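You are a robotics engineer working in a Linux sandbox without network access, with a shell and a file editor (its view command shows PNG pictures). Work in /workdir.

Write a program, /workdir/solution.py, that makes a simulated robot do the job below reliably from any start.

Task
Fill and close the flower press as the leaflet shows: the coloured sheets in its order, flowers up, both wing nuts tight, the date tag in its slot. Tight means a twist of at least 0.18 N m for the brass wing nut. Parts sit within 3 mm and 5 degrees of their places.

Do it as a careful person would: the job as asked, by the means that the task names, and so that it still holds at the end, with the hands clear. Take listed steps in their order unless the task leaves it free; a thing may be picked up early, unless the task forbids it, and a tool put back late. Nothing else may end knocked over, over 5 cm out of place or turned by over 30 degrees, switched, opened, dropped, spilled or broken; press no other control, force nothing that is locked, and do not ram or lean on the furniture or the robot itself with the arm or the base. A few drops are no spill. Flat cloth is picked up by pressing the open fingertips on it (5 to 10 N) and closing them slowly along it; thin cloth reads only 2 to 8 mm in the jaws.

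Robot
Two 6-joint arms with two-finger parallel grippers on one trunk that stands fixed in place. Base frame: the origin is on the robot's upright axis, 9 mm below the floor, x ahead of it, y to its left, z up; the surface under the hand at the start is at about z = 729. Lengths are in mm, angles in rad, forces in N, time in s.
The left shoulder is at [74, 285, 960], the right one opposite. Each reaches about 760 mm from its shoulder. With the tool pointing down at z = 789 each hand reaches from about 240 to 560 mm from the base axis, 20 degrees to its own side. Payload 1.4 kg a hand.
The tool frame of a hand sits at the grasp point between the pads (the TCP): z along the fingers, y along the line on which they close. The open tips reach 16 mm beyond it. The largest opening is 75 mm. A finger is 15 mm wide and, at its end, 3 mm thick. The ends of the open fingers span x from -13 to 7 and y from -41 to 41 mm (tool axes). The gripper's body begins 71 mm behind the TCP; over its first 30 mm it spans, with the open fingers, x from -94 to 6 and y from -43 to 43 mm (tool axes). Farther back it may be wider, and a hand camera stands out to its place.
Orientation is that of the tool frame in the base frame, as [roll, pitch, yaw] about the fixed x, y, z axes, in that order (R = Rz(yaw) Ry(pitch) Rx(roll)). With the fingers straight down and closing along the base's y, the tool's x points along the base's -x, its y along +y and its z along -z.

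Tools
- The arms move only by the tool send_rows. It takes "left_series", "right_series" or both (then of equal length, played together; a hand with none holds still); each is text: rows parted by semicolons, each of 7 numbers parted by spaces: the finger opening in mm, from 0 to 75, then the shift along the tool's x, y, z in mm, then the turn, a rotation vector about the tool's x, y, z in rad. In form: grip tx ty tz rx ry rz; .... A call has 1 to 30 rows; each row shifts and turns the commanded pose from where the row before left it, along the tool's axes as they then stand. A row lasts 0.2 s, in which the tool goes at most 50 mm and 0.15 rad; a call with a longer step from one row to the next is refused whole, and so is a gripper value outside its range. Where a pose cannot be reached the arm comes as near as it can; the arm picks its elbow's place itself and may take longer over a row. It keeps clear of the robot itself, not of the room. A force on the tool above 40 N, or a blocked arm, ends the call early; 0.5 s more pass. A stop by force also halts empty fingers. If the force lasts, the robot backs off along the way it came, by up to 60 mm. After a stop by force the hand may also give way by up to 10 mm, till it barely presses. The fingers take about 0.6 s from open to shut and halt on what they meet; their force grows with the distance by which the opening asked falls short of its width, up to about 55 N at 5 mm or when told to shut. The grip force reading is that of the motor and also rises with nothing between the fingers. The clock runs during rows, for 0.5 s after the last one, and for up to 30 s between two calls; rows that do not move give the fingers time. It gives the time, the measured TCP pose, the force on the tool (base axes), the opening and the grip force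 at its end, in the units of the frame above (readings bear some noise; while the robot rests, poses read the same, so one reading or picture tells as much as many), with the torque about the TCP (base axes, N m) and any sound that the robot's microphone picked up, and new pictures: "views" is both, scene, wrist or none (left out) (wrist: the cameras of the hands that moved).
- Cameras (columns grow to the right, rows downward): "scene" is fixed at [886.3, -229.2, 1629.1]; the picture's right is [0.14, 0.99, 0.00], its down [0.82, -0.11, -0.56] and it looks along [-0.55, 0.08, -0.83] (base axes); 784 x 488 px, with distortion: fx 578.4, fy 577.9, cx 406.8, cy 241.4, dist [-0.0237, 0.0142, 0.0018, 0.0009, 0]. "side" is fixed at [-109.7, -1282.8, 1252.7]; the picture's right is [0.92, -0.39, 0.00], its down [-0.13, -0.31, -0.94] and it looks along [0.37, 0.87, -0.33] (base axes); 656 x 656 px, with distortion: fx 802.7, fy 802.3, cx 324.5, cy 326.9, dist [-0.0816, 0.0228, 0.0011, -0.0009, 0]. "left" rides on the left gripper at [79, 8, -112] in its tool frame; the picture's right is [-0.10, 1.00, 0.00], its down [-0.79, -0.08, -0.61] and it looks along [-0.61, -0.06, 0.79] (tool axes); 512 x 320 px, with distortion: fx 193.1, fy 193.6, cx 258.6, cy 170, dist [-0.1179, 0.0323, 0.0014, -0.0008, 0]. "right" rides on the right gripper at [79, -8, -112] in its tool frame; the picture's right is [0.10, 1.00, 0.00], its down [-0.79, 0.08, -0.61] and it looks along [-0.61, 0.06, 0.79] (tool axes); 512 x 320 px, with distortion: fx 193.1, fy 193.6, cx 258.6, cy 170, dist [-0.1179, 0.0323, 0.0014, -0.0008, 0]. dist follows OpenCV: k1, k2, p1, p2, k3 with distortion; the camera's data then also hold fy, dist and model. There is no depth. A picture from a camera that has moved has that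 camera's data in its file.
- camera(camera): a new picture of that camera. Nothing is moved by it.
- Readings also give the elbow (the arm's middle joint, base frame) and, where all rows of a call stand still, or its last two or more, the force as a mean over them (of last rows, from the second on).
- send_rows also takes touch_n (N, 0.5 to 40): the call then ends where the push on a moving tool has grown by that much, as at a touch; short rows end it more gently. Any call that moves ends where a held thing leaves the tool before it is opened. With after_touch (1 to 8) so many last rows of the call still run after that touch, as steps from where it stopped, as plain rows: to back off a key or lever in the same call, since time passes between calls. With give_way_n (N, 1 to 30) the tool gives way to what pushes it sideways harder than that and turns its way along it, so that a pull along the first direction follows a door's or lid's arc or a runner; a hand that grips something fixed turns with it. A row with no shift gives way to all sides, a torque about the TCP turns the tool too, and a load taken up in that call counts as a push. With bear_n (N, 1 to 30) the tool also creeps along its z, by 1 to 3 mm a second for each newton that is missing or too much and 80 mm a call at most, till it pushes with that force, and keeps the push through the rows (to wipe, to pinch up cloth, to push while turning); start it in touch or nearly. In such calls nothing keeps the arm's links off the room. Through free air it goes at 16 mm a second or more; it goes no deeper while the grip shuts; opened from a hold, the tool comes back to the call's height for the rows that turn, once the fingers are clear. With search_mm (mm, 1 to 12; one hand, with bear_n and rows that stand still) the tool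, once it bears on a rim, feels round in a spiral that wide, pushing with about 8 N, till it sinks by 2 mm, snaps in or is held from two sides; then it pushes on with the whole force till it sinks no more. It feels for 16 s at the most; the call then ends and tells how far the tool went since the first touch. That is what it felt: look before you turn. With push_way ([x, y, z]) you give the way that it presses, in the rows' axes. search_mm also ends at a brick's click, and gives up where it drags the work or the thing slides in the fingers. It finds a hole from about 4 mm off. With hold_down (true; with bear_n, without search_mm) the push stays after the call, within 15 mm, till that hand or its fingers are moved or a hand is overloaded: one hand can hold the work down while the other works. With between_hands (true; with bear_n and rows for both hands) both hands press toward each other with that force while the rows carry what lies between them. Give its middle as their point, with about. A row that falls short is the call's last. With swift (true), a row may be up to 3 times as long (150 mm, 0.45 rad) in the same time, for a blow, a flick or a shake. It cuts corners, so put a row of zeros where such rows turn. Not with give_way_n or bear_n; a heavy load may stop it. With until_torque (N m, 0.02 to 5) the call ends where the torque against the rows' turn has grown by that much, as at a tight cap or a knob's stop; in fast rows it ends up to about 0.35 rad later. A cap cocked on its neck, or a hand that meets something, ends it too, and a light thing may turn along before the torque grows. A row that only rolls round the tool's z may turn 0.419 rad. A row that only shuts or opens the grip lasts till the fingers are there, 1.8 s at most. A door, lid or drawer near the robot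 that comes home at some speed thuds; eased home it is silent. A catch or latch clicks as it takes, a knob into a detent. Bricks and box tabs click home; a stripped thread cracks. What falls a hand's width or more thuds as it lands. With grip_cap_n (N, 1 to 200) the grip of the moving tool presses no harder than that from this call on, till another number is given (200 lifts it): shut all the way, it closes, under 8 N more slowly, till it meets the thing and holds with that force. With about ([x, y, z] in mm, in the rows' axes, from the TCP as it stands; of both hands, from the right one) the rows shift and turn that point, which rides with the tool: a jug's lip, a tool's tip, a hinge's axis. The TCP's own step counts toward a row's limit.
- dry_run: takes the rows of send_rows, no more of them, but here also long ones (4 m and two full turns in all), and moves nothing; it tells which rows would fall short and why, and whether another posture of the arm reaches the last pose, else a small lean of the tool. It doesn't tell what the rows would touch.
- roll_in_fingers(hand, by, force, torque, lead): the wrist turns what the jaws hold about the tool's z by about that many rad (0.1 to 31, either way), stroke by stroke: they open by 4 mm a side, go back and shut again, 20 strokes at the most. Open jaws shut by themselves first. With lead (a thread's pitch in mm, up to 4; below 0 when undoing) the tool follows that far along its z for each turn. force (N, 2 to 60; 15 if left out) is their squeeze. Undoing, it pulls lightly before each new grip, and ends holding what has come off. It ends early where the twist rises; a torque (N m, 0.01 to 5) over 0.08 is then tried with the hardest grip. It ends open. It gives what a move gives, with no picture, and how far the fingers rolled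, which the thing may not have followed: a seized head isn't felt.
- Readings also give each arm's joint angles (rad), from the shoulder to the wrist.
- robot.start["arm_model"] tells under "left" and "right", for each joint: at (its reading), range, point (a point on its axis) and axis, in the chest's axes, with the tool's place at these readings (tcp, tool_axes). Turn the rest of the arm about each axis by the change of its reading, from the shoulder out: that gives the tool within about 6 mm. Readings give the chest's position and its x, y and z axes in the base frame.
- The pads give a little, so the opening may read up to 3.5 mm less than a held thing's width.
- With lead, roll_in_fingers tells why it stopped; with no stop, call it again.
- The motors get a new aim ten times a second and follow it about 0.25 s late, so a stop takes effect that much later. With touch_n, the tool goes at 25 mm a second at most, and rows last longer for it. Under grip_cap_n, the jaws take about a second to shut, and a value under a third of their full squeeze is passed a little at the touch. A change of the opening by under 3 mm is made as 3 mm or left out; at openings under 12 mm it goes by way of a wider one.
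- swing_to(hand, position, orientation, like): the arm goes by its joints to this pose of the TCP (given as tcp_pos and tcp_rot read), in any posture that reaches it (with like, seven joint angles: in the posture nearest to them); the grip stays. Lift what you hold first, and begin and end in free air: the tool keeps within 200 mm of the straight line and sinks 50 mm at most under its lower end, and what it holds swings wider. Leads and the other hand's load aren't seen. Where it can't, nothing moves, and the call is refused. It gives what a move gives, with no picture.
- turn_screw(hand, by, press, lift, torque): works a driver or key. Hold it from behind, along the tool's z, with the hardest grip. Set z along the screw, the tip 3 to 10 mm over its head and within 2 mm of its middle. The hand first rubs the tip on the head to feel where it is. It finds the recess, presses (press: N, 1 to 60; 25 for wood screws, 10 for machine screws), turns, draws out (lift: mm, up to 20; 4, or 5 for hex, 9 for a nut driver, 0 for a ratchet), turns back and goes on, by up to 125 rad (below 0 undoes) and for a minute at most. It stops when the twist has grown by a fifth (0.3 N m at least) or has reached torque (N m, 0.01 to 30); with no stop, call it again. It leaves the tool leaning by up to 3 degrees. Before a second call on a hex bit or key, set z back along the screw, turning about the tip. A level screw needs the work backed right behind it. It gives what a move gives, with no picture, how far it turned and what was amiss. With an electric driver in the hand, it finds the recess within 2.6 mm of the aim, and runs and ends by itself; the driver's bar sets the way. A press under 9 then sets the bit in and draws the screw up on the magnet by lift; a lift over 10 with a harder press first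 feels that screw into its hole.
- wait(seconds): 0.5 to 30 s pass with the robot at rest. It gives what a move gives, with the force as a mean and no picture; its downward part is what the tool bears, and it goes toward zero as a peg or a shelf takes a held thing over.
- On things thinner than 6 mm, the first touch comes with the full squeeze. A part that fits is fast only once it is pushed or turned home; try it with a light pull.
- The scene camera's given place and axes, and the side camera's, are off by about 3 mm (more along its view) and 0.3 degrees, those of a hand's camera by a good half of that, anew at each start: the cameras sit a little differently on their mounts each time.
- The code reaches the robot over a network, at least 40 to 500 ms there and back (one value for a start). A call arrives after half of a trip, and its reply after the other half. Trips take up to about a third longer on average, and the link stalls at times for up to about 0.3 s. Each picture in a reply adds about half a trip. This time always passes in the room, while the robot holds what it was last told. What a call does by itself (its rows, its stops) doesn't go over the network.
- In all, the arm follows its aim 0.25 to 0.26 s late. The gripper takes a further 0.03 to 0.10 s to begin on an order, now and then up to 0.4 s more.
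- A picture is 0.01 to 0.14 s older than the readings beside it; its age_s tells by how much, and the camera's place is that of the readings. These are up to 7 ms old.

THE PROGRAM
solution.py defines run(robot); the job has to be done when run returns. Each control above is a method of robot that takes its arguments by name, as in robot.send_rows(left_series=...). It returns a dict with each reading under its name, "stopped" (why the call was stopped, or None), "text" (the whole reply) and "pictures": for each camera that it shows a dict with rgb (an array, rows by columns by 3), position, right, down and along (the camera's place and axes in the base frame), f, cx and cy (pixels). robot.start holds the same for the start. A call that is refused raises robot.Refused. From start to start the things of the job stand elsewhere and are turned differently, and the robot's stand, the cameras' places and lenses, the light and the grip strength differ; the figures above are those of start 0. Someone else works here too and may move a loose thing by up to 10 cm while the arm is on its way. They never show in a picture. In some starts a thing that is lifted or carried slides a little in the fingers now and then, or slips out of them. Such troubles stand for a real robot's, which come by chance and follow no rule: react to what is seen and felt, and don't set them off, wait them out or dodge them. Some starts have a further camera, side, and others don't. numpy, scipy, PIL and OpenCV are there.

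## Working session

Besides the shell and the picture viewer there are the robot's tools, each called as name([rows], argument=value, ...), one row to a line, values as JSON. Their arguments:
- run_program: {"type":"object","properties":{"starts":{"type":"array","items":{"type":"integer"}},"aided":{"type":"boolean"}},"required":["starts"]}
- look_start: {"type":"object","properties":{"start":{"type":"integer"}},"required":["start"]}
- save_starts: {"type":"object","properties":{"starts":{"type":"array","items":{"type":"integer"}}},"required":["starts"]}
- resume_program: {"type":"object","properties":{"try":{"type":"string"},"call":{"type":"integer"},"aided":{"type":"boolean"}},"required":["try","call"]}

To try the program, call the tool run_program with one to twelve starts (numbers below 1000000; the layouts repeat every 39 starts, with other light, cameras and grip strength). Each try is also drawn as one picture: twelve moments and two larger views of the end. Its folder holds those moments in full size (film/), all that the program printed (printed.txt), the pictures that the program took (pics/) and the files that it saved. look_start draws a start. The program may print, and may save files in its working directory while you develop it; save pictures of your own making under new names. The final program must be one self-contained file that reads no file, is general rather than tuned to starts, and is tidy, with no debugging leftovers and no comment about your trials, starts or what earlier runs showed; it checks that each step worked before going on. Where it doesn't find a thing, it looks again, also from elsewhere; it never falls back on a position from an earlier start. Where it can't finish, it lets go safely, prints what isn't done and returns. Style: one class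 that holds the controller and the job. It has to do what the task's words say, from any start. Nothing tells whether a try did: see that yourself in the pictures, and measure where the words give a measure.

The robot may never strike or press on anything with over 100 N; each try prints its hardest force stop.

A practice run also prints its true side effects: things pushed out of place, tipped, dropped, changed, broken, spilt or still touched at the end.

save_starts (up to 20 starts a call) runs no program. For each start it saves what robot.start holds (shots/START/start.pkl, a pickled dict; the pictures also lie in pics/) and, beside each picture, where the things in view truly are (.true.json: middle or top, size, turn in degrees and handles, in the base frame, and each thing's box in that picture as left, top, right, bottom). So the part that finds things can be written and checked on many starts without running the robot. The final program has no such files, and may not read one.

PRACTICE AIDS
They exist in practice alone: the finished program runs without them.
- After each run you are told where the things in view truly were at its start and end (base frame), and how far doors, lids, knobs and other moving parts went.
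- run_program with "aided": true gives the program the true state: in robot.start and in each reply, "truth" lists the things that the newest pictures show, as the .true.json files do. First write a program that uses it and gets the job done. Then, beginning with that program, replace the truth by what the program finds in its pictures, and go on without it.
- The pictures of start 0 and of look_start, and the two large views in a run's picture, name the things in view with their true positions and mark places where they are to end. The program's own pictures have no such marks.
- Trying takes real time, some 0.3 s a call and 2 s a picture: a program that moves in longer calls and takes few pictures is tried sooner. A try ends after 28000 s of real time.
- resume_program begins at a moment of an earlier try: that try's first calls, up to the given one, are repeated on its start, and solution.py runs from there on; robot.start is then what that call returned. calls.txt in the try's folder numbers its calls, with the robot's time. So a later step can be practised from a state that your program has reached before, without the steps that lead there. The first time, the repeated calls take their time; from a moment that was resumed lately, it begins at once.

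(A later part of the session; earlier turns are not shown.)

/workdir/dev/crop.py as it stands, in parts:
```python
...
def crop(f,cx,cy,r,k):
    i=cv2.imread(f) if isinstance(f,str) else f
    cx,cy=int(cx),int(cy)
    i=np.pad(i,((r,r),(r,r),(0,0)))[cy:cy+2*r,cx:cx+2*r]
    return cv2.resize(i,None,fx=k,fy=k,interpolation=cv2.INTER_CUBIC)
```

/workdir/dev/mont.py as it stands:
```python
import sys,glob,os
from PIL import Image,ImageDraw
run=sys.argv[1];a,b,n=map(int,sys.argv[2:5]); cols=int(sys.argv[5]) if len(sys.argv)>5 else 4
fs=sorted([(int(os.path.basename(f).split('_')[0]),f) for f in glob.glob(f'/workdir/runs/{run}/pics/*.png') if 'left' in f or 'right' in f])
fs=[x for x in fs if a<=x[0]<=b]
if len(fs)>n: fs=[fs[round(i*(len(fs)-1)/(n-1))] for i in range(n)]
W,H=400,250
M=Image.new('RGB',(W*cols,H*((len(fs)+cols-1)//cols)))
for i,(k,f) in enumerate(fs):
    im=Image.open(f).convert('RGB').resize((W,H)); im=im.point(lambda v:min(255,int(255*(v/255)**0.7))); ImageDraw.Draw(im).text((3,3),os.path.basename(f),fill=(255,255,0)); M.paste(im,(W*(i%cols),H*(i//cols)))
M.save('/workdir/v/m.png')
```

run_program(starts=[5039,5053,5054,5055,5056,5057,5058,5059])

```text
start 5039: the program ran to its end; ended at 1828 s after 763 calls; force stops 0; side effects: none; picture: runs/041_start5039/film.png
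truly, at the start (base frame, mm): corrugated spacer middle [282.0, 185.0, 737.0], turned -86.0 degrees; daisy blotter sheet middle [495.0, -291.0, 736.0], turned -86.0 degrees; corrugated spacer middle [372.0, 191.0, 737.0], turned -86.0 degrees; violet blotter sheet middle [315.0, -304.0, 736.0], turned -86.0 degrees; corrugated spacer middle [462.0, 198.0, 737.0], turned -86.0 degrees; poppy blotter sheet middle [585.0, -285.0, 736.0], turned -86.0 degrees; corrugated spacer middle [551.0, 204.0, 737.0], turned -86.0 degrees; fern blotter sheet middle [405.0, -297.0, 736.0], turned -86.0 degrees; corrugated spacer middle [506.0, -45.0, 737.0], turned -86.0 degrees; flower press top middle [588.0, -39.0, 741.0], turned -86.0 degrees; brass washer middle [305.0, -4.0, 735.0], turned -86.0 degrees; brass washer middle [312.0, -113.0, 735.0], turned -86.0 degrees; date tag middle [309.0, -58.0, 750.0], turned -86.0 degrees; brass wing nut middle [455.0, 84.0, 732.0], turned 2.0 degrees; brass wing nut middle [233.0, -135.0, 721.0], turned 52.0 degrees; flower press base middle [421.0, -51.0, 762.0], turned -86.0 degrees
truly, at the end (base frame, mm): corrugated spacer middle [421.0, -50.0, 741.0], turned -86.0 degrees; daisy blotter sheet middle [422.0, -51.0, 744.0], turned -86.0 degrees; corrugated spacer middle [422.0, -51.0, 747.0], turned -86.0 degrees; violet blotter sheet middle [422.0, -51.0, 750.0], turned -86.0 degrees; corrugated spacer middle [422.0, -51.0, 753.0], turned -86.0 degrees; poppy blotter sheet middle [422.0, -51.0, 756.0], turned -86.0 degrees; corrugated spacer middle [421.0, -50.0, 764.0], turned -86.0 degrees; fern blotter sheet middle [421.0, -51.0, 761.0], turned -86.0 degrees; corrugated spacer middle [422.0, -50.0, 758.0], turned 94.0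 degrees; flower press top middle [422.0, -50.0, 772.0], turned -86.0 degrees; brass washer middle [417.0, 27.0, 780.0], turned -116.0 degrees; brass washer middle [427.0, -128.0, 780.0], turned -87.0 degrees; date tag middle [422.0, -49.0, 794.0], turned -87.0 degrees; brass wing nut middle [416.0, 27.0, 789.0], turned 172.0 degrees; brass wing nut middle [426.0, -128.0, 789.0], turned -160.0 degrees; badge press lever middle [307.0, 488.0, 1063.0], turned to -0.0 degrees (shut 0.0, open 70.0)
truly, parts that move: badge press lever turns from 0 (shut) to 70 (open) degrees: -0 at the start, -0 to -0 on the way, -0 at the end
calls 763 real 2916 s, of it robot 2828 s

start 5053: the program ran to its end; ended at 1892 s after 784 calls; force stops 0; side effects: none; picture: runs/041_start5053/film.png
truly, at the start (base frame, mm): corrugated spacer middle [372.0, 178.0, 747.0], turned -91.0 degrees; daisy blotter sheet middle [546.0, -314.0, 746.0], turned -91.0 degrees; corrugated spacer middle [462.0, 177.0, 747.0], turned -91.0 degrees; violet blotter sheet middle [366.0, -312.0, 746.0], turned -91.0 degrees; corrugated spacer middle [552.0, 176.0, 747.0], turned -91.0 degrees; poppy blotter sheet middle [636.0, -315.0, 746.0], turned -91.0 degrees; corrugated spacer middle [642.0, 174.0, 747.0], turned -91.0 degrees; fern blotter sheet middle [456.0, -313.0, 746.0], turned -91.0 degrees; corrugated spacer middle [577.0, -70.0, 747.0], turned -91.0 degrees; flower press top middle [659.0, -71.0, 751.0], turned -91.0 degrees; brass washer middle [380.0, -12.0, 746.0], turned -91.0 degrees; brass washer middle [378.0, -122.0, 746.0], turned -91.0 degrees; date tag middle [379.0, -67.0, 760.0], turned -91.0 degrees; brass wing nut middle [305.0, 89.0,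 736.0], turned -169.0 degrees; brass wing nut middle [324.0, -39.0, 743.0], turned 57.0 degrees; badge press ram middle [436.0, 477.0, 859.0], slid to -0.0 (shut 0.0, open 52.0)
truly, at the end (base frame, mm): corrugated spacer middle [491.0, -69.0, 751.0], turned -91.0 degrees; daisy blotter sheet middle [493.0, -68.0, 754.0], turned -91.0 degrees; corrugated spacer middle [493.0, -69.0, 757.0], turned -91.0 degrees; violet blotter sheet middle [492.0, -68.0, 760.0], turned -91.0 degrees; corrugated spacer middle [491.0, -69.0, 763.0], turned -91.0 degrees; poppy blotter sheet middle [491.0, -69.0, 766.0], turned -91.0 degrees; corrugated spacer middle [492.0, -68.0, 775.0], turned -91.0 degrees; fern blotter sheet middle [493.0, -69.0, 772.0], turned -91.0 degrees; corrugated spacer middle [493.0, -68.0, 769.0], turned -91.0 degrees; flower press top middle [491.0, -69.0, 783.0], turned -91.0 degrees; brass washer middle [493.0, 9.0, 790.0], turned -151.0 degrees; brass washer middle [490.0, -147.0, 790.0], turned -61.0 degrees; date tag middle [491.0, -68.0, 805.0], turned -92.0 degrees; brass wing nut middle [494.0, 10.0, 799.0], turned 77.0 degrees; brass wing nut middle [491.0, -146.0, 799.0], turned -14.0 degrees; badge press lever middle [421.0, 477.0, 1074.0], turned to -0.0 degrees (shut 0.0, open 70.0)
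truly, parts that move: badge press ram slides from 0 (shut) to 52 (open) mm: -0 at the start, -0 to -0 on the way, -0 at the end; badge press lever turns from 0 (shut) to 70 (open) degrees: -0 at the start, -0 to -0 on the way, -0 at the end
calls 784 real 3031 s, of it robot 2962 s

start 5054: the program ran to its end; ended at 1453 s after 725 calls; force stops 0; side effects: none; picture: runs/041_start5054/film.png
truly, at the start (base frame, mm): corrugated spacer middle [323.0, 101.0, 750.0], turned -96.0 degrees; daisy blotter sheet middle [448.0, -406.0, 749.0], turned -96.0 degrees; corrugated spacer middle [412.0, 91.0, 750.0], turned -96.0 degrees; violet blotter sheet middle [269.0, -386.0, 749.0], turned -96.0 degrees; corrugated spacer middle [501.0, 81.0, 750.0], turned -96.0 degrees; poppy blotter sheet middle [537.0, -416.0, 749.0], turned -96.0 degrees; corrugated spacer middle [591.0, 71.0, 750.0], turned -96.0 degrees; fern blotter sheet middle [358.0, -396.0, 749.0], turned -96.0 degrees; corrugated spacer middle [503.0, -166.0, 750.0], turned -96.0 degrees; flower press top middle [584.0, -175.0, 754.0], turned -96.0 degrees; brass washer middle [312.0, -89.0, 749.0], turned -96.0 degrees; brass washer middle [300.0, -199.0, 749.0], turned -96.0 degrees; date tag middle [306.0, -144.0, 763.0], turned -96.0 degrees; brass wing nut middle [311.0, -243.0, 746.0], turned -133.0 degrees; brass wing nut middle [276.0, -91.0, 746.0], turned -91.0 degrees; flower press base middle [418.0, -156.0, 775.0], turned -96.0 degrees
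truly, at the end (base frame, mm): corrugated spacer middle [418.0, -157.0, 754.0], turned -96.0 degrees; daisy blotter sheet middle [418.0, -156.0, 757.0], turned -96.0 degrees; corrugated spacer middle [419.0, -156.0, 760.0], turned -96.0 degrees; violet blotter sheet middle [419.0, -156.0, 763.0], turned -96.0 degrees; corrugated spacer middle [419.0, -157.0, 766.0], turned -96.0 degrees; poppy blotter sheet middle [418.0, -157.0, 769.0], turned -96.0 degrees; corrugated spacer middle [419.0, -157.0, 778.0], turned -96.0 degrees; fern blotter sheet middle [418.0, -157.0, 775.0], turned -96.0 degrees; corrugated spacer middle [419.0, -156.0, 772.0], turned 84.0 degrees; flower press top middle [419.0, -156.0, 786.0], turned -96.0 degrees; brass washer middle [428.0, -79.0, 793.0], turned -88.0 degrees; brass washer middle [410.0, -234.0, 793.0], turned -97.0 degrees; date tag middle [419.0, -156.0, 808.0], turned -97.0 degrees; brass wing nut middle [410.0, -234.0, 802.0], turned 165.0 degrees; brass wing nut middle [427.0, -79.0, 802.0], turned -113.0 degrees; badge press lever middle [400.0, 394.0, 1077.0], turned to -0.0 degrees (shut 0.0, open 70.0)
truly, parts that move: badge press lever turns from 0 (shut) to 70 (open) degrees: -0 at the start, -0 to -0 on the way, -0 at the end
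calls 725 real 2548 s, of it robot 2477 s

start 5055: the program ran to its end; ended at 1373 s after 684 calls; force stops 0; side effects: none; picture: runs/041_start5055/film.png
truly, at the start (base frame, mm): corrugated spacer middle [249.0, 289.0, 749.0], turned -85.0 degrees; daisy blotter sheet middle [473.0, -182.0, 748.0], turned -85.0 degrees; corrugated spacer middle [339.0, 298.0, 749.0], turned -85.0 degrees; violet blotter sheet middle [294.0, -199.0, 748.0], turned -85.0 degrees; corrugated spacer middle [428.0, 306.0, 749.0], turned -85.0 degrees; poppy blotter sheet middle [563.0, -174.0, 748.0], turned -85.0 degrees; corrugated spacer middle [518.0, 314.0, 749.0], turned -85.0 degrees; fern blotter sheet middle [383.0, -190.0, 748.0], turned -85.0 degrees; corrugated spacer middle [479.0, 64.0, 749.0], turned -85.0 degrees; flower press top middle [560.0, 72.0, 753.0], turned -85.0 degrees; brass washer middle [276.0, 101.0, 747.0], turned -85.0 degrees; brass washer middle [286.0, -8.0, 747.0], turned -85.0 degrees; date tag middle [281.0, 46.0, 762.0], turned -85.0 degrees; brass wing nut middle [228.0, -26.0, 744.0], turned 20.0 degrees; brass wing nut middle [295.0, 165.0, 744.0], turned -134.0 degrees; flower press base middle [394.0, 57.0, 774.0], turned -85.0 degrees
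truly, at the end (base frame, mm): corrugated spacer middle [394.0, 57.0, 753.0], turned -85.0 degrees; daisy blotter sheet middle [395.0, 57.0, 756.0], turned -85.0 degrees; corrugated spacer middle [394.0, 56.0, 759.0], turned -85.0 degrees; violet blotter sheet middle [395.0, 57.0, 761.0], turned -85.0 degrees; corrugated spacer middle [394.0, 57.0, 764.0], turned -85.0 degrees; poppy blotter sheet middle [395.0, 57.0, 767.0], turned -85.0 degrees; corrugated spacer middle [394.0, 57.0, 776.0], turned -85.0 degrees; fern blotter sheet middle [395.0, 56.0, 773.0], turned -85.0 degrees; corrugated spacer middle [394.0, 57.0, 770.0], turned -85.0 degrees; flower press top middle [395.0, 56.0, 784.0], turned -85.0 degrees; brass washer middle [388.0, 134.0, 792.0], turned -85.0 degrees; brass washer middle [400.0, -21.0, 792.0], turned -145.0 degrees; date tag middle [395.0, 56.0, 806.0], turned -85.0 degrees; brass wing nut middle [401.0, -21.0, 801.0], turned -93.0 degrees; brass wing nut middle [387.0, 134.0, 801.0], turned 172.0 degrees; badge press lever middle [266.0, 592.0, 1075.0], turned to -0.0 degrees (shut 0.0, open 70.0)
truly, parts that move: badge press lever turns from 0 (shut) to 70 (open) degrees: -0 at the start, -0 to -0 on the way, -0 at the end
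calls 684 real 2223 s, of it robot 2159 s

start 5056: the program ran to its end; ended at 1767 s after 743 calls; force stops 0; side effects: none; picture: runs/041_start5056/film.png
truly, at the start (base frame, mm): corrugated spacer middle [403.0, 78.0, 749.0], turned -95.0 degrees; daisy blotter sheet middle [536.0, -426.0, 748.0], turned -95.0 degrees; corrugated spacer middle [492.0, 70.0, 749.0], turned -95.0 degrees; violet blotter sheet middle [357.0, -410.0, 748.0], turned -95.0 degrees; corrugated spacer middle [582.0, 61.0, 749.0], turned -95.0 degrees; poppy blotter sheet middle [626.0, -435.0, 748.0], turned -95.0 degrees; corrugated spacer middle [672.0, 53.0, 749.0], turned -95.0 degrees; fern blotter sheet middle [447.0, -418.0, 748.0], turned -95.0 degrees; corrugated spacer middle [587.0, -185.0, 749.0], turned -95.0 degrees; flower press top middle [669.0, -193.0, 753.0], turned -95.0 degrees; brass washer middle [395.0, -112.0, 748.0], turned -95.0 degrees; brass washer middle [385.0, -221.0, 748.0], turned -95.0 degrees; date tag middle [390.0, -167.0, 762.0], turned -95.0 degrees; brass wing nut middle [328.0, 54.0, 733.0], turned 69.0 degrees; brass wing nut middle [333.0, -150.0, 745.0], turned 127.0 degrees; badge press ram middle [491.0, 371.0, 861.0], slid to -0.0 (shut 0.0, open 52.0)
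truly, at the end (base frame, mm): corrugated spacer middle [503.0, -176.0, 753.0], turned -96.0 degrees; daisy blotter sheet middle [503.0, -177.0, 756.0], turned -96.0 degrees; corrugated spacer middle [503.0, -177.0, 759.0], turned -95.0 degrees; violet blotter sheet middle [503.0, -176.0, 762.0], turned -96.0 degrees; corrugated spacer middle [503.0, -177.0, 765.0], turned -96.0 degrees; poppy blotter sheet middle [503.0, -177.0, 768.0], turned -96.0 degrees; corrugated spacer middle [503.0, -176.0, 777.0], turned -96.0 degrees; fern blotter sheet middle [503.0, -177.0, 774.0], turned -96.0 degrees; corrugated spacer middle [503.0, -177.0, 771.0], turned -96.0 degrees; flower press top middle [503.0, -177.0, 785.0], turned -96.0 degrees; brass washer middle [511.0, -99.0, 792.0], turned -89.0 degrees; brass washer middle [495.0, -254.0, 792.0], turned -156.0 degrees; date tag middle [503.0, -177.0, 807.0], turned -96.0 degrees; brass wing nut middle [510.0, -99.0, 801.0], turned 164.0 degrees; brass wing nut middle [495.0, -254.0, 801.0], turned 86.0 degrees; badge press lever middle [476.0, 373.0, 1075.0], turned to -0.0 degrees (shut 0.0, open 70.0)
truly, parts that move: badge press ram slides from 0 (shut) to 52 (open) mm: -0 at the start, -0 to -0 on the way, -0 at the end; badge press lever turns from 0 (shut) to 70 (open) degrees: -0 at the start, -0 to -0 on the way, -0 at the end
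calls 743 real 2837 s, of it robot 2762 s

start 5057: the program ran to its end; ended at 2085 s after 898 calls; force stops 0; side effects: none; picture: runs/041_start5057/film.png
truly, at the start (base frame, mm): corrugated spacer middle [377.0, 256.0, 732.0], turned -85.0 degrees; daisy blotter sheet middle [600.0, -216.0, 731.0], turned -85.0 degrees; corrugated spacer middle [467.0, 264.0, 732.0], turned -85.0 degrees; violet blotter sheet middle [420.0, -232.0, 731.0], turned -85.0 degrees; corrugated spacer middle [556.0, 272.0, 732.0], turned -85.0 degrees; poppy blotter sheet middle [689.0, -208.0, 731.0], turned -85.0 degrees; corrugated spacer middle [646.0, 280.0, 732.0], turned -85.0 degrees; fern blotter sheet middle [510.0, -224.0, 731.0], turned -85.0 degrees; corrugated spacer middle [606.0, 30.0, 732.0], turned -85.0 degrees; flower press top middle [687.0, 38.0, 736.0], turned -85.0 degrees; brass washer middle [404.0, 68.0, 730.0], turned -85.0 degrees; brass washer middle [413.0, -42.0, 730.0], turned -85.0 degrees; date tag middle [409.0, 13.0, 745.0], turned -85.0 degrees; brass wing nut middle [457.0, 74.0, 727.0], turned -117.0 degrees; brass wing nut middle [376.0, -81.0, 727.0], turned -150.0 degrees; badge press lever middle [395.0, 559.0, 1058.0], turned to -0.0 degrees (shut 0.0, open 70.0)
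truly, at the end (base frame, mm): corrugated spacer middle [521.0, 23.0, 736.0], turned -85.0 degrees; daisy blotter sheet middle [522.0, 23.0, 739.0], turned -85.0 degrees; corrugated spacer middle [521.0, 22.0, 742.0], turned -85.0 degrees; violet blotter sheet middle [521.0, 23.0, 745.0], turned -85.0 degrees; corrugated spacer middle [522.0, 22.0, 748.0], turned -85.0 degrees; poppy blotter sheet middle [522.0, 24.0, 751.0], turned -85.0 degrees; corrugated spacer middle [522.0, 23.0, 760.0], turned -85.0 degrees; fern blotter sheet middle [522.0, 22.0, 757.0], turned -85.0 degrees; corrugated spacer middle [522.0, 23.0, 754.0], turned -85.0 degrees; flower press top middle [522.0, 22.0, 768.0], turned -85.0 degrees; brass washer middle [516.0, 100.0, 775.0], turned -94.0 degrees; brass washer middle [528.0, -54.0, 775.0], turned -107.0 degrees; date tag middle [522.0, 22.0, 790.0], turned -85.0 degrees; brass wing nut middle [515.0, 101.0, 784.0], turned -73.0 degrees; brass wing nut middle [528.0, -55.0, 784.0], turned -31.0 degrees; badge press lever middle [395.0, 559.0, 1058.0], turned to -0.0 degrees (shut 0.0, open 70.0)
truly, parts that move: badge press lever turns from 0 (shut) to 70 (open) degrees: -0 at the start, -0 to -0 on the way, -0 at the end; badge press ram slides from 0 (shut) to 52 (open) mm: -0 at the start, -0 to -0 on the way, -0 at the end
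calls 898 real 3346 s, of it robot 3273 s

start 5058: the program ran to its end; ended at 1500 s after 733 calls; force stops 0; side effects: none; picture: runs/041_start5058/film.png
truly, at the start (base frame, mm): corrugated spacer middle [320.0, 263.0, 733.0], turned -91.0 degrees; daisy blotter sheet middle [494.0, -229.0, 732.0], turned -91.0 degrees; corrugated spacer middle [410.0, 262.0, 733.0], turned -91.0 degrees; violet blotter sheet middle [314.0, -227.0, 732.0], turned -91.0 degrees; corrugated spacer middle [500.0, 261.0, 733.0], turned -91.0 degrees; poppy blotter sheet middle [584.0, -230.0, 732.0], turned -91.0 degrees; corrugated spacer middle [590.0, 260.0, 733.0], turned -91.0 degrees; fern blotter sheet middle [404.0, -228.0, 732.0], turned -91.0 degrees; corrugated spacer middle [525.0, 16.0, 733.0], turned -91.0 degrees; flower press top middle [607.0, 15.0, 737.0], turned -91.0 degrees; brass washer middle [328.0, 73.0, 731.0], turned -91.0 degrees; brass washer middle [326.0, -37.0, 731.0], turned -91.0 degrees; date tag middle [327.0, 18.0, 746.0], turned -91.0 degrees; brass wing nut middle [252.0, 225.0, 717.0], turned 74.0 degrees; brass wing nut middle [360.0, -6.0, 728.0], turned -96.0 degrees; flower press base middle [440.0, 17.0, 758.0], turned -91.0 degrees
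truly, at the end (base frame, mm): corrugated spacer middle [440.0, 17.0, 737.0], turned -91.0 degrees; daisy blotter sheet middle [441.0, 18.0, 740.0], turned -91.0 degrees; corrugated spacer middle [440.0, 18.0, 743.0], turned -91.0 degrees; violet blotter sheet middle [441.0, 18.0, 746.0], turned -91.0 degrees; corrugated spacer middle [440.0, 17.0, 749.0], turned -91.0 degrees; poppy blotter sheet middle [441.0, 17.0, 752.0], turned -91.0 degrees; corrugated spacer middle [440.0, 17.0, 760.0], turned -91.0 degrees; fern blotter sheet middle [440.0, 17.0, 758.0], turned -91.0 degrees; corrugated spacer middle [441.0, 16.0, 755.0], turned -91.0 degrees; flower press top middle [440.0, 17.0, 768.0], turned -91.0 degrees; brass washer middle [442.0, 95.0, 776.0], turned -62.0 degrees; brass washer middle [439.0, -61.0, 776.0], turned -62.0 degrees; date tag middle [440.0, 17.0, 790.0], turned -91.0 degrees; brass wing nut middle [441.0, 95.0, 785.0], turned -104.0 degrees; brass wing nut middle [439.0, -61.0, 785.0], turned -126.0 degrees; badge press lever middle [368.0, 563.0, 1059.0], turned to -0.0 degrees (shut 0.0, open 70.0)
truly, parts that move: badge press lever turns from 0 (shut) to 70 (open) degrees: -0 at the start, -0 to -0 on the way, -0 at the end
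calls 733 real 2474 s, of it robot 2390 s

start 5059: the program ran to its end; ended at 1540 s after 692 calls; force stops 0; side effects: none; picture: runs/041_start5059/film.png
truly, at the start (base frame, mm): corrugated spacer middle [333.0, 76.0, 738.0], turned -97.0 degrees; daisy blotter sheet middle [454.0, -432.0, 737.0], turned -97.0 degrees; corrugated spacer middle [423.0, 66.0, 738.0], turned -97.0 degrees; violet blotter sheet middle [275.0, -410.0, 737.0], turned -97.0 degrees; corrugated spacer middle [512.0, 55.0, 738.0], turned -97.0 degrees; poppy blotter sheet middle [544.0, -442.0, 737.0], turned -97.0 degrees; corrugated spacer middle [602.0, 44.0, 738.0], turned -97.0 degrees; fern blotter sheet middle [365.0, -421.0, 737.0], turned -97.0 degrees; corrugated spacer middle [511.0, -192.0, 738.0], turned -97.0 degrees; flower press top middle [592.0, -201.0, 742.0], turned -97.0 degrees; brass washer middle [321.0, -114.0, 736.0], turned -97.0 degrees; brass washer middle [308.0, -223.0, 736.0], turned -97.0 degrees; date tag middle [314.0, -168.0, 751.0], turned -97.0 degrees; brass wing nut middle [247.0, -187.0, 733.0], turned -37.0 degrees; brass wing nut middle [245.0, -220.0, 733.0], turned 0.0 degrees; flower press base middle [427.0, -182.0, 763.0], turned -97.0 degrees
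truly, at the end (base frame, mm): corrugated spacer middle [427.0, -182.0, 742.0], turned -97.0 degrees; daisy blotter sheet middle [427.0, -182.0, 745.0], turned -97.0 degrees; corrugated spacer middle [426.0, -180.0, 748.0], turned -97.0 degrees; violet blotter sheet middle [426.0, -181.0, 751.0], turned -97.0 degrees; corrugated spacer middle [427.0, -181.0, 754.0], turned -97.0 degrees; poppy blotter sheet middle [427.0, -182.0, 757.0], turned -97.0 degrees; corrugated spacer middle [427.0, -181.0, 765.0], turned -97.0 degrees; fern blotter sheet middle [427.0, -181.0, 762.0], turned -97.0 degrees; corrugated spacer middle [427.0, -181.0, 759.0], turned -97.0 degrees; flower press top middle [427.0, -181.0, 773.0], turned -97.0 degrees; brass washer middle [437.0, -104.0, 781.0], turned 0.0 degrees; brass washer middle [417.0, -258.0, 781.0], turned -97.0 degrees; date tag middle [427.0, -180.0, 795.0], turned -97.0 degrees; brass wing nut middle [436.0, -104.0, 790.0], turned 170.0 degrees; brass wing nut middle [417.0, -259.0, 790.0], turned -45.0 degrees; badge press lever middle [414.0, 369.0, 1064.0], turned to -0.0 degrees (shut 0.0, open 70.0)
truly, parts that move: badge press lever turns from 0 (shut) to 70 (open) degrees: -0 at the start, -0 to -0 on the way, -0 at the end
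calls 692 real 2647 s, of it robot 2566 s
```

```bash
cd /workdir && cp dev/sol_040_final.py solution.py; cat runs/040_start5039/pics/823_right.json; echo; cat runs/040_start5039/pics/839_left.json; echo; sed -n 725,800p runs/040_start5039/calls.txt | awk '{printf "%s:%.1f:%s ", $1,$2-p,substr($4,1,1); p=$2}'; echo; ls runs/040_start5039/pics | grep png | awk -F_ '$1>=790 && $1<=850' | tr '\n' ' '; python3 dev/mont.py 040_start5039 795 841 12 3
```

```text
{"position": [465.5, -212.5, 905.1], "right": [-0.8974, -0.4314, -0.0923], "down": [-0.3575, 0.5885, 0.7252], "along": [-0.2585, 0.6838, -0.6823], "f": 193.1, "cx": 258.6, "cy": 170.0, "fy": 193.6, "dist": [-0.1179, 0.0323, 0.0014, -0.0008, 0], "model": "radial", "age_s": 0.088}
{"position": [308.5, 28.0, 903.9], "right": [-0.2076, 0.9773, 0.0419], "down": [0.6273, 0.1001, 0.7723], "along": [0.7506, 0.1866, -0.6339], "f": 193.1, "cx": 258.6, "cy": 170.0, "fy": 193.6, "dist": [-0.1179, 0.0323, 0.0014, -0.0008, 0], "model": "radial", "age_s": 0.08}
725:1735.5:c 726:2.8:s 727:0.4:c 728:1.9:s 729:7.1:s 730:1.2:s 731:8.9:s 732:1.8:s 733:0.3:c 734:2.9:s 735:0.3:c 736:2.0:s 737:7.4:s 738:1.3:s 739:8.6:s 740:1.8:s 741:0.4:c 742:2.8:s 743:0.4:c 744:1.9:s 745:6.3:s 746:1.2:s 747:8.7:s 748:1.9:s 749:0.3:c 750:2.9:s 751:0.3:c 752:2.0:s 753:7.0:s 754:1.3:s 755:8.5:s 756:1.8:s 757:0.4:c 758:2.9:s 759:0.3:c 760:2.0:s 761:6.9:s 762:1.5:s 763:1.4:s 764:1.5:s 765:1.4:s 766:1.5:s 767:1.5:s 768:1.4:s 769:1.4:s 770:1.3:s 771:1.8:s 772:6.6:s 773:6.1:s 774:0.4:c 775:3.2:s 776:0.4:c 777:3.0:s 778:0.6:c 779:3.1:s 780:0.3:c 781:6.5:s 782:0.3:c 783:3.4:s 784:0.3:c 785:3.1:s 786:0.3:c 787:2.9:s 788:0.3:c 789:5.7:s 790:6.9:s 791:1.5:s 792:0.3:c 793:2.9:s 794:0.3:c 795:2.9:s 796:0.3:c 797:7.7:s 798:6.1:s 799:0.3:c 800:3.5:s 
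790_right.png 796_right.png 798_right.png 805_right.png 807_right.png 813_right.png 815_right.png 821_right.png 823_right.png 839_left.png 841_left.png 843_left.png 845_left.png 847_left.png 849_left.png 
```

View /workdir/v/m.png

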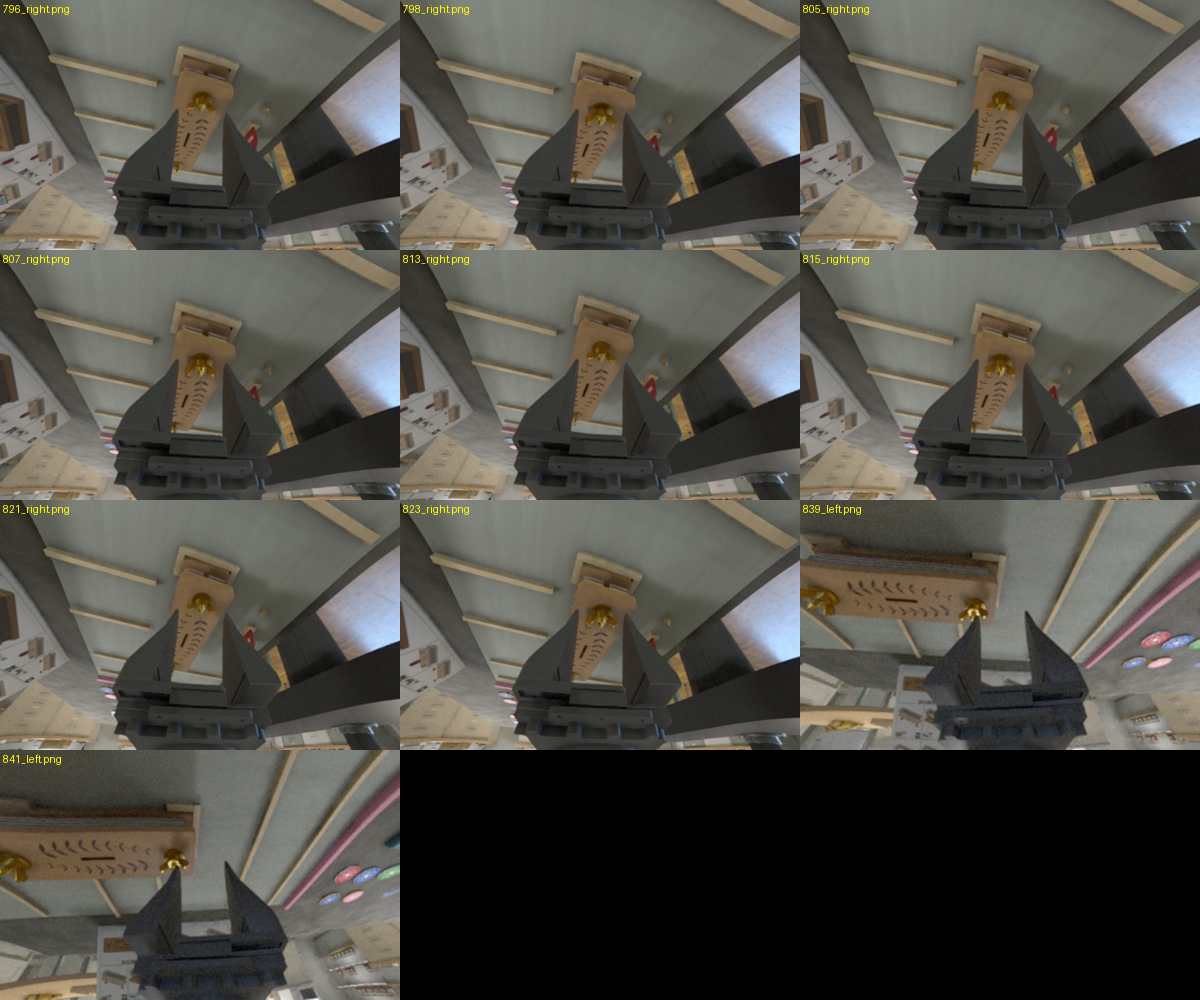

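```bash
cd /workdir && python3 - <<'E'
from PIL import Image
r='runs/040_start5039/pics/'
M=Image.new('RGB',(1536,1280))
for i,f in enumerate(['839_left','841_left','843_left','845_left']):
    im=Image.open(r+f+'.png').convert('RGB').crop((0,0,384,320)).resize((768,640),Image.LANCZOS).point(lambda v:int(255*(v/255)**0.6))
    M.paste(im,(768*(i%2),640*(i//2)))
M.save('v/m.png')
E
for f in 839_left 841_left 843_left 845_left 864_left 866_left; do cut -c1-140 runs/040_start5039/pics/$f.json; echo; done; cat src/c_kit.py
```

```text
{"position": [308.5, 28.0, 903.9], "right": [-0.2076, 0.9773, 0.0419], "down": [0.6273, 0.1001, 0.7723], "along": [0.7506, 0.1866, -0.6339],

{"position": [310.5, 16.2, 903.9], "right": [-0.1674, 0.9754, 0.1435], "down": [0.6568, 0.0018, 0.754], "along": [0.7353, 0.2205, -0.641], "

{"position": [302.3, 15.2, 897.0], "right": [-0.164, 0.9755, 0.147], "down": [0.6945, 0.0083, 0.7195], "along": [0.7006, 0.22, -0.6788], "f"

{"position": [306.1, 7.4, 895.1], "right": [-0.1809, 0.9795, 0.089], "down": [0.6837, 0.0602, 0.7273], "along": [0.707, 0.1924, -0.6806], "f

{"position": [311.3, 42.0, 899.6], "right": [-0.1858, 0.9812, 0.053], "down": [0.6386, 0.0796, 0.7654], "along": [0.7467, 0.1761, -0.6414], 

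{"position": [324.8, -3.8, 894.4], "right": [-0.1582, 0.9866, 0.0389], "down": [0.6351, 0.0714, 0.7691], "along": [0.756, 0.1464, -0.638], "



# ---------------------------------------------------------------- shapes of the kit and the hand

RAIL_TOP, BASE_TOP, STUD_TOP, STUD_Y, TABLE = 10.0, 14.0, 74.3, 78.0, -9.0
TABLE_NEAR, TRAY_NEAR, TRAY_FAR = -210.0, -178.0, 201.0
RACK_X, RACK_Y, PEG_X = (-123.0, -33.0, 57.0, 147.0), 245.0, -113.0
THREAD_START, THREAD_PITCH, SLOT_DEPTH = 62.5, 1.0, 9.0
TAG_HOLDER = np.array([(PEG_X - 9, -24, 0), (PEG_X + 9, 24, 9.9)])
SIZES = {"spacer": (52, 180, 4), "sheet": (52, 180, 1.8), "top": (60, 200, 12), "base": (60, 200, BASE_TOP),
         "washer": (22, 22, 3), "nut": (13, 31, 15), "tag": (4, 34, 50)}
PLATES = ("spacer", "sheet", "top")
SHEET_COLOURS = ("yellow", "green", "pink", "blue")
PLATE_COLOURS = ("wood",) + SHEET_COLOURS


def part_edges(kind, colour):
    z = SIZES[kind][2]
    if kind in ("spacer", "sheet"):
        end = np.array([(26, -90), (26, 90), (3.5, 90), (3.5, 74.5), (-3.5, 74.5), (-3.5, 90), (-26, 90)])
        return np.vstack([level_line(side * end, z + 0.6, colour, z) for side in (1, -1)])
    if kind == "top":
        holes = [level_line(circle(3.4, 10, 0, y)[::-1], z, colour, trim=0) for y in (STUD_Y, -STUD_Y)]
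        return np.vstack(holes + [level_line(rectangle(-30, 30, -100, 100), z, colour, z, trim=7),
                                  level_line(rectangle(-2.3, 2.3, -17.3, 17.3)[::-1], z, colour)])
    if kind == "base":
        return np.vstack([level_line([(30 * s, -66 * s), (30 * s, 66 * s)], z, colour, z) for s in (1, -1)])
    return np.zeros((0, 13))


def part_pieces(kind):
    """A part as the corners of convex bodies."""
    turned = lambda *rings: np.array([(x, y, z) for radius, z in rings for x, y in circle(radius, 24)[1:]])
    upright = lambda shape, half: np.array([(x, y, z) for y, z in shape for x in (-half, half)])
    if kind == "nut":
        wing = np.array([(6, 0.3), (12, 4.4), (15.2, 8.7), (15.1, 12.8), (13.4, 15), (10, 15), (6.9, 11.4), (4.8, 7.2)])
        return [turned((6.05, 0), (5.35, 7.9)), upright(wing, 1), upright(wing * (-1, 1), 1)]
    if kind == "washer":
        return [turned((10.9, 0), (10.9, 3))]
    if kind == "tag":
        return [upright([(side * y, z) for y, z in ((15.5, 0), (17, 4), (17, 42), (9, 50)) for side in (1, -1)], 2)]
    x, y, z = SIZES[kind]
    return [box_points((-x / 2, -y / 2, 0), (x / 2, y / 2, z), 500)]


def new_part(kind, colour, frame, state="loose"):
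    """A part's origin is the middle of its underside. It is loose, held, placed or lost."""
    half, pieces = np.array(SIZES[kind]) * (0.5, 0.5, 0), part_pieces(kind)
    low, high = -half, half + (0, 0, SIZES[kind][2])
    skin = box_points(low, high, 5) if kind in PLATES else np.vstack(
        [piece * k + piece.mean(0) * (1 - k) for piece in pieces for k in (1, 0.5)])
    return SimpleNamespace(
        kind=kind, colour=colour, name=f"{colour} sheet" if kind == "sheet" else kind, pose=frame, state=state,
        edges=part_edges(kind, colour), pieces=pieces, skin=skin, low=low, high=high, relaid=False, mishaps=0)


@contextmanager
def supposing(part, frame):
    """Gives a part another pose for a while, to plan from there."""
    before, part.pose = part.pose, frame
    try:
        yield
    finally:
        part.pose = before


def middle_of(part):
    return carry(part.pose, (part.low + part.high) / 2)


def corners_of(part, frame=None):
    return carry(part.pose if frame is None else frame, np.vstack(part.pieces))


def facing(part):
    """The way that points up when a part lies flat."""
    return part.pose[:3, 0] * np.copysign(1, part.pose[2, 0]) if part.kind == "tag" else part.pose[:3, 2]


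def slope_of(part):
    return np.arccos(np.clip(facing(part)[2], -1, 1))


def ends_off(part, frame):
    """How far the two ends that must fit, over the studs or into the slot, are from a pose."""
    ends = np.outer((1, -1), (0, STUD_Y if part.kind in PLATES else 17 if part.kind == "tag" else 0, 0))
    return carry(part.pose, ends) - carry(frame, ends)


def tray_boxes():
    """The table, the tray and what is fixed to it, as the low and high corners of boxes."""
    boxes = [((TABLE_NEAR, -900, -60), (900, 900, TABLE)),
             ((TRAY_NEAR - 1.5, -360, -20), (TRAY_FAR + 1.5, 360, 0)), TAG_HOLDER]
    halves = [((TRAY_NEAR, 348, 0), (TRAY_FAR, 360, 16)), ((-38.3, 70.5, 0), (38.3, 108.3, 8)),
              ((-118, 50, 0), (-108, 60, 9)), ((-3, STUD_Y - 3, 0), (3, STUD_Y + 3, STUD_TOP))]
    halves += [((near, y - 4, 0), (far, y + 4, RAIL_TOP))
               for near, far, y in ((57, 198, 50), (-160, 184, RACK_Y - 50), (-160, 184, RACK_Y + 50))]
    return np.sort(np.vstack([boxes, halves, np.multiply(halves, (1, -1, 1))]), axis=1)


def box_distance(points, low, high):
    """The distance of points from a box, below zero inside it."""
    beyond = np.maximum(low - points, points - high)
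    return norm(np.maximum(beyond, 0), axis=-1) + np.minimum(beyond.max(-1), 0)


def tray_edges():
    """What is fixed to the tray: its rims, the rails, the cradle of the press, the tag's holder."""
    lines = [level_line(rectangle(-122, -104, -24, 24), 10, "pale", 10),
             level_line([(TRAY_NEAR, 340), (TRAY_NEAR, -340)], 0, "light", 9, step=5),
             level_line([(TRAY_FAR, -340), (TRAY_FAR, 340)], 0, "light", 9, step=5)]
    cradle = np.array([(31, 70.5), (38.3, 70.5), (38.3, 108.3), (-38.3, 108.3), (-38.3, 70.5), (-31, 70.5)])
    for side in (1, -1):
        lines.append(level_line(side * cradle, 8, "pale", 8))
        lines.append(level_line(side * np.array([(-165, 348), (165, 348)]), 16, "pink", 16, step=6))
        lines.append(level_line(side * np.array([(165, 360), (-165, 360)]), 16, "pink", 16, step=6))
        for near, far, y in ((-160, 184, -RACK_Y), (57, 195, 0), (-160, 184, RACK_Y)):
            y += 50 * side
            lines.append(level_line(rectangle(near, far, y - 4, y + 4), RAIL_TOP, "pale", 10))
    return np.vstack(lines)


FINGER_Z = (15, 8, 0, -10, -20, -30, -40, -50)
FINGER_THICKNESS = (1.9, 3.4, 4.85, 6.45, 9.95, 14.2, 18.3, 22.3)
FINGER_BACK = (-4.2, -10.6, -17.4, -24, -32, -48, -63, -82)
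FINGER_FRONT, FINGER_TIP = 8.2, 16.0


def finger_edges(opening):
    """The fingers' outline as their own camera sees it (tool frame)."""
    lines = []
    for side in (1, -1):
        outer = [(FINGER_FRONT, side * (opening / 2 + t), z) for z, t in zip(FINGER_Z, FINGER_THICKNESS)]
        inner = [(x, side * (opening / 2 + 0.14), z) for z, x in zip(FINGER_Z[:4], FINGER_BACK)]
        lines.append(edge_line(outer, "dark", face=(-side, 0, 0), step=2, trim=0))
        if opening > 20:
            lines.append(edge_line(inner, "dark", face=(0, -1, 0), step=4, trim=0))
    return np.vstack(lines)


def finger_points(opening, side):
    """Corners of one finger (tool frame)."""
    rows = zip((FINGER_TIP,) + FINGER_Z[1:] + (-66,), FINGER_THICKNESS + (23,), FINGER_BACK + (-94,))
    return np.array([(x, side * (opening / 2 + y), z) for z, thickness, back in rows
                     for x in (7.2, back) for y in (0, thickness)])


def box_points(low, high, step):
    axes = [np.linspace(a, b, int(np.ceil((b - a) / step)) + 1) for a, b in zip(low, high)]
    return np.stack(np.meshgrid(*axes, indexing="ij"), -1).reshape(-1, 3)


@lru_cache
def hand_points(opening):
    """Points all over a hand (tool frame), and the room that each of them should have."""
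    points = [box_points((-94, -46, -101), (8, 46, -71), 6), box_points((-80, -38, -240), (-5, 38, -101), 20),
              box_points((0, -12, -132), (74, 12, -112), 8), box_points((70, -22, -138), (102, 22, -104), 6)]
    for z in np.r_[FINGER_TIP:0:-2, 0:-66:-5]:
        thickness, back = (np.interp(-z, np.negative(FINGER_Z + (-56,)), sizes)
                           for sizes in (FINGER_THICKNESS + (23,), FINGER_BACK + (-94,)))
        finger = box_points((back, opening / 2, z), (7, opening / 2 + thickness, z), 2.5 if z > 0 else 5)
        points += [finger, finger * (1, -1, 1)]
    points = np.vstack(points)
    return points, 0.3 + 0.05 * (FINGER_TIP - points[:, 2]).clip(0, 130)


def grip_pose(point, yaw, pitch, lean, under):
    """The tool pose whose pads are centred on a point, with their lowest corner so far under it."""
    pad = np.array([(7, -14), (7, FINGER_TIP), (-3.5, FINGER_TIP), (-17.4, 0)])
    heights = -pad @ (np.sin(pitch), np.cos(pitch))
    first = heights.argmin()
    ends = [[np.interp(heights[first] + under, heights[first::way] + 1e-6 * np.arange(len(pad[first::way])), c)
             for c in pad[first::way].T] for way in (1, -1)]
    x, z = np.mean(ends, 0)
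    return hand_down(point, yaw, pitch, lean) @ pose((-x, 0, -z))


def hull_of(view, points):
    return cv2.convexHull(np.clip(project(view, points), -2000, 2000).round().astype(np.int32))


def blank(view, points, margin=3):
    """Marks what a convex body covers as not to be looked at."""
    hull = hull_of(view, points)
    cv2.fillConvexPoly(view.free, hull, 0)
    if margin:
        cv2.polylines(view.free, [hull], True, 0, 2 * margin)


def blank_hand(view, tool, opening, margin=3):
    for side in (1, -1):
        corners = carry(tool, finger_points(opening, side))
        for first in range(0, len(corners) - 4, 4):
            blank(view, corners[first:first + 8], margin)
    blank(view, carry(tool, box_points((-94, -62, -105), (8, 62, -66), 40)), margin)


def bare_tray():
    points = box_points((-170, -340, 0), (195, 340, 0), 7)
    x, y = points[:, 0], abs(points[:, 1])
    return points[((y > 115) & (y < 148)) | ((x < -48) & (y < 148)) | (x < -160) | (x > 185)]


def balance(view, points=bare_tray(), grey=None):
    """Scales the colours so that the bare tray, where it is seen most steeply, is of the standard
    grey. Returns the colour that it had; the given one stands in if too little tray is in view."""
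    pixels = project(view, points[np.argsort(norm(points - view.pose[:3, 3], axis=1))])
    colours = sample(view.smooth, pixels)[sample(view.free, pixels) > 0.99]
    if len(colours) > (25 if grey is None else 250):
        grey = np.median(colours[:max(250, len(colours) // 2)], 0)
    elif grey is None:
        grey = np.median(view.smooth, (0, 1))
    view.smooth = view.smooth * (GREY / np.maximum(grey, 3)).astype(np.float32)
    return grey


def likeness(rgb, colour, least=0.55):
    """How much each pixel is of a colour's hue and at least about as vivid, from 0 to 1."""
    tint = lambda colours: (colours + 1) / (colours.sum(-1, keepdims=True) + 3) - 1 / 3
    seen, wanted = tint(rgb), tint(np.float32(COLOURS[colour]) * GREY)
    vivid = np.maximum(seen @ wanted / (wanted @ wanted), 0)
    allowed = 0.013 + (0.15 if colour == "red" else 0.06) * vivid * norm(wanted)
    off = norm(seen - vivid[..., None] * wanted, axis=-1) / allowed
    return np.exp(-0.5 * off ** 2) * np.clip(4 * (vivid - least), 0, 1)


def brassiness(rgb):
    """Likeness to brass without the halo that it has on a dark ground, and with holes and glints."""
    yellow = rgb @ np.float32((0.45, 0.55, -1))
    rim = np.clip(0.55 * cv2.dilate(yellow, np.ones((5, 5))), 5, 18)
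    brass = cv2.dilate(likeness(rgb, "brass"), np.ones((3, 3))) * np.clip((yellow - rim) / 4 + 0.5, 0, 1)
    closed = cv2.morphologyEx(brass, cv2.MORPH_CLOSE, np.ones((11, 11)))
    return np.maximum(brass, closed * binary_fill_holes(brass > 0.3))


def plan_of(view, low, high, z, step):
    """The picture as seen from straight above, on the level z: colours, what is in view, places."""
    x, y = np.meshgrid(np.arange(low[0], high[0], step), np.arange(low[1], high[1], step), indexing="ij")
    places = np.stack([x, y, np.full(x.shape, z)], -1)
    pixels = project(view, places)
    return sample(view.smooth, pixels), sample(view.free, pixels) > 0.99, places


def rack_places():
    """Where the kit's flat parts are laid out: (kind, pose)."""
    places = [(kind, x, y) for x in RACK_X for kind, y in (("spacer", RACK_Y), ("sheet", -RACK_Y))]
    return [(kind, flat(x, y, RAIL_TOP)) for kind, x, y in places + [("spacer", 85, 0), ("top", 167, 0)]]


def colour_on(view, frame, z):
    """How much a plate at this pose looks like wood and like each of the sheets."""
    pixels = project(view, carry(frame, box_points((-20, -70, z), (20, 70, z), 5)))
    colours, free = sample(view.smooth, pixels), sample(view.free, pixels)
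    return np.array([(likeness(colours, name) * free).mean() for name in PLATE_COLOURS])


def name_plates(views):
    """The plates on the racks, with each sheet's colour as the views show it."""
    sheets = [frame for kind, frame in rack_places() if kind == "sheet"]
    votes = np.array([sum(colour_on(view, frame, 3)[1:] for view in views) for frame in sheets])
    order = max(permutations(range(4)), key=lambda order: votes[range(4), order].sum())
    return [new_part("sheet", SHEET_COLOURS[k], frame) for k, frame in zip(order, sheets)] + [
        new_part(kind, "wood", frame) for kind, frame in rack_places() if kind != "sheet"]


def find_tray(picture, level):
    """The tray's pose in the base frame from one fixed camera, and how many edges bear it out."""
    view, step = view_of(picture), 5.0
    colours, free, places = plan_of(view, (-100, -750), (950, 700), level + RAIL_TOP, step)
    middle = free & (abs(places[..., 0] - 450) < 250) & (abs(places[..., 1]) < 400)
    if middle.sum() < 100:
        return None, 0
    grey = np.median(colours[middle] / (colours[middle].mean(1, keepdims=True) + 1), 0)
    colours = colours * (GREY / grey / np.median(colours[middle])).astype(np.float32)
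    tint = norm(colours - colours.mean(2, keepdims=True), axis=2) + 0.3 * colours.mean(2)
    blur = lambda image: cv2.GaussianBlur(image.astype(np.float32), (0, 0), 5)
    tint = np.clip(tint - blur(tint * free) / (blur(free) + 1e-3), -8, 8) * free
    plates = rack_places() + [("base", flat(0, 0, 0))]
    guesses = []
    for yaw in rad(np.arange(-30, 31, 2)):
        pattern = np.zeros((121, 161), np.float32)
        for kind, frame in plates:
            corners = np.array(SIZES[kind]) / 2 * [(1, 1, 0), (1, -1, 0), (-1, -1, 0), (-1, 1, 0)]
            corners = carry(flat(0, 0, 0, yaw) @ frame, corners)[:, 1::-1] / step + (80, 60)
            cv2.fillConvexPoly(pattern, corners.round().astype(np.int32), 1)
        score = cv2.matchTemplate(tint.astype(np.float32), pattern - blur(pattern), cv2.TM_CCORR)
        row, column = np.unravel_index(score.argmax(), score.shape)
        guesses.append((score.max(), flat(*places[row + 60, column + 80, :2], level, yaw)))
    tray = max(guesses, key=lambda guess: guess[0])[1]
    view.pose = inv(tray) @ view.pose
    balance(view)
    edges = [carry_edges(frame, part_edges(kind, PLATE_COLOURS[colour_on(view, frame, 3).argmax()]))
             for kind, frame in plates]
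    fit = fit_edges([(view, np.vstack(edges + [tray_edges()]))], np.zeros(3),
                    (15, 15, 15, 1e-4, 1e-4, 0.05), (6, 6, 4, 2.5, 2, 2))
    return tray @ fit.motion, fit.found * (fit.share > 0.4)
```

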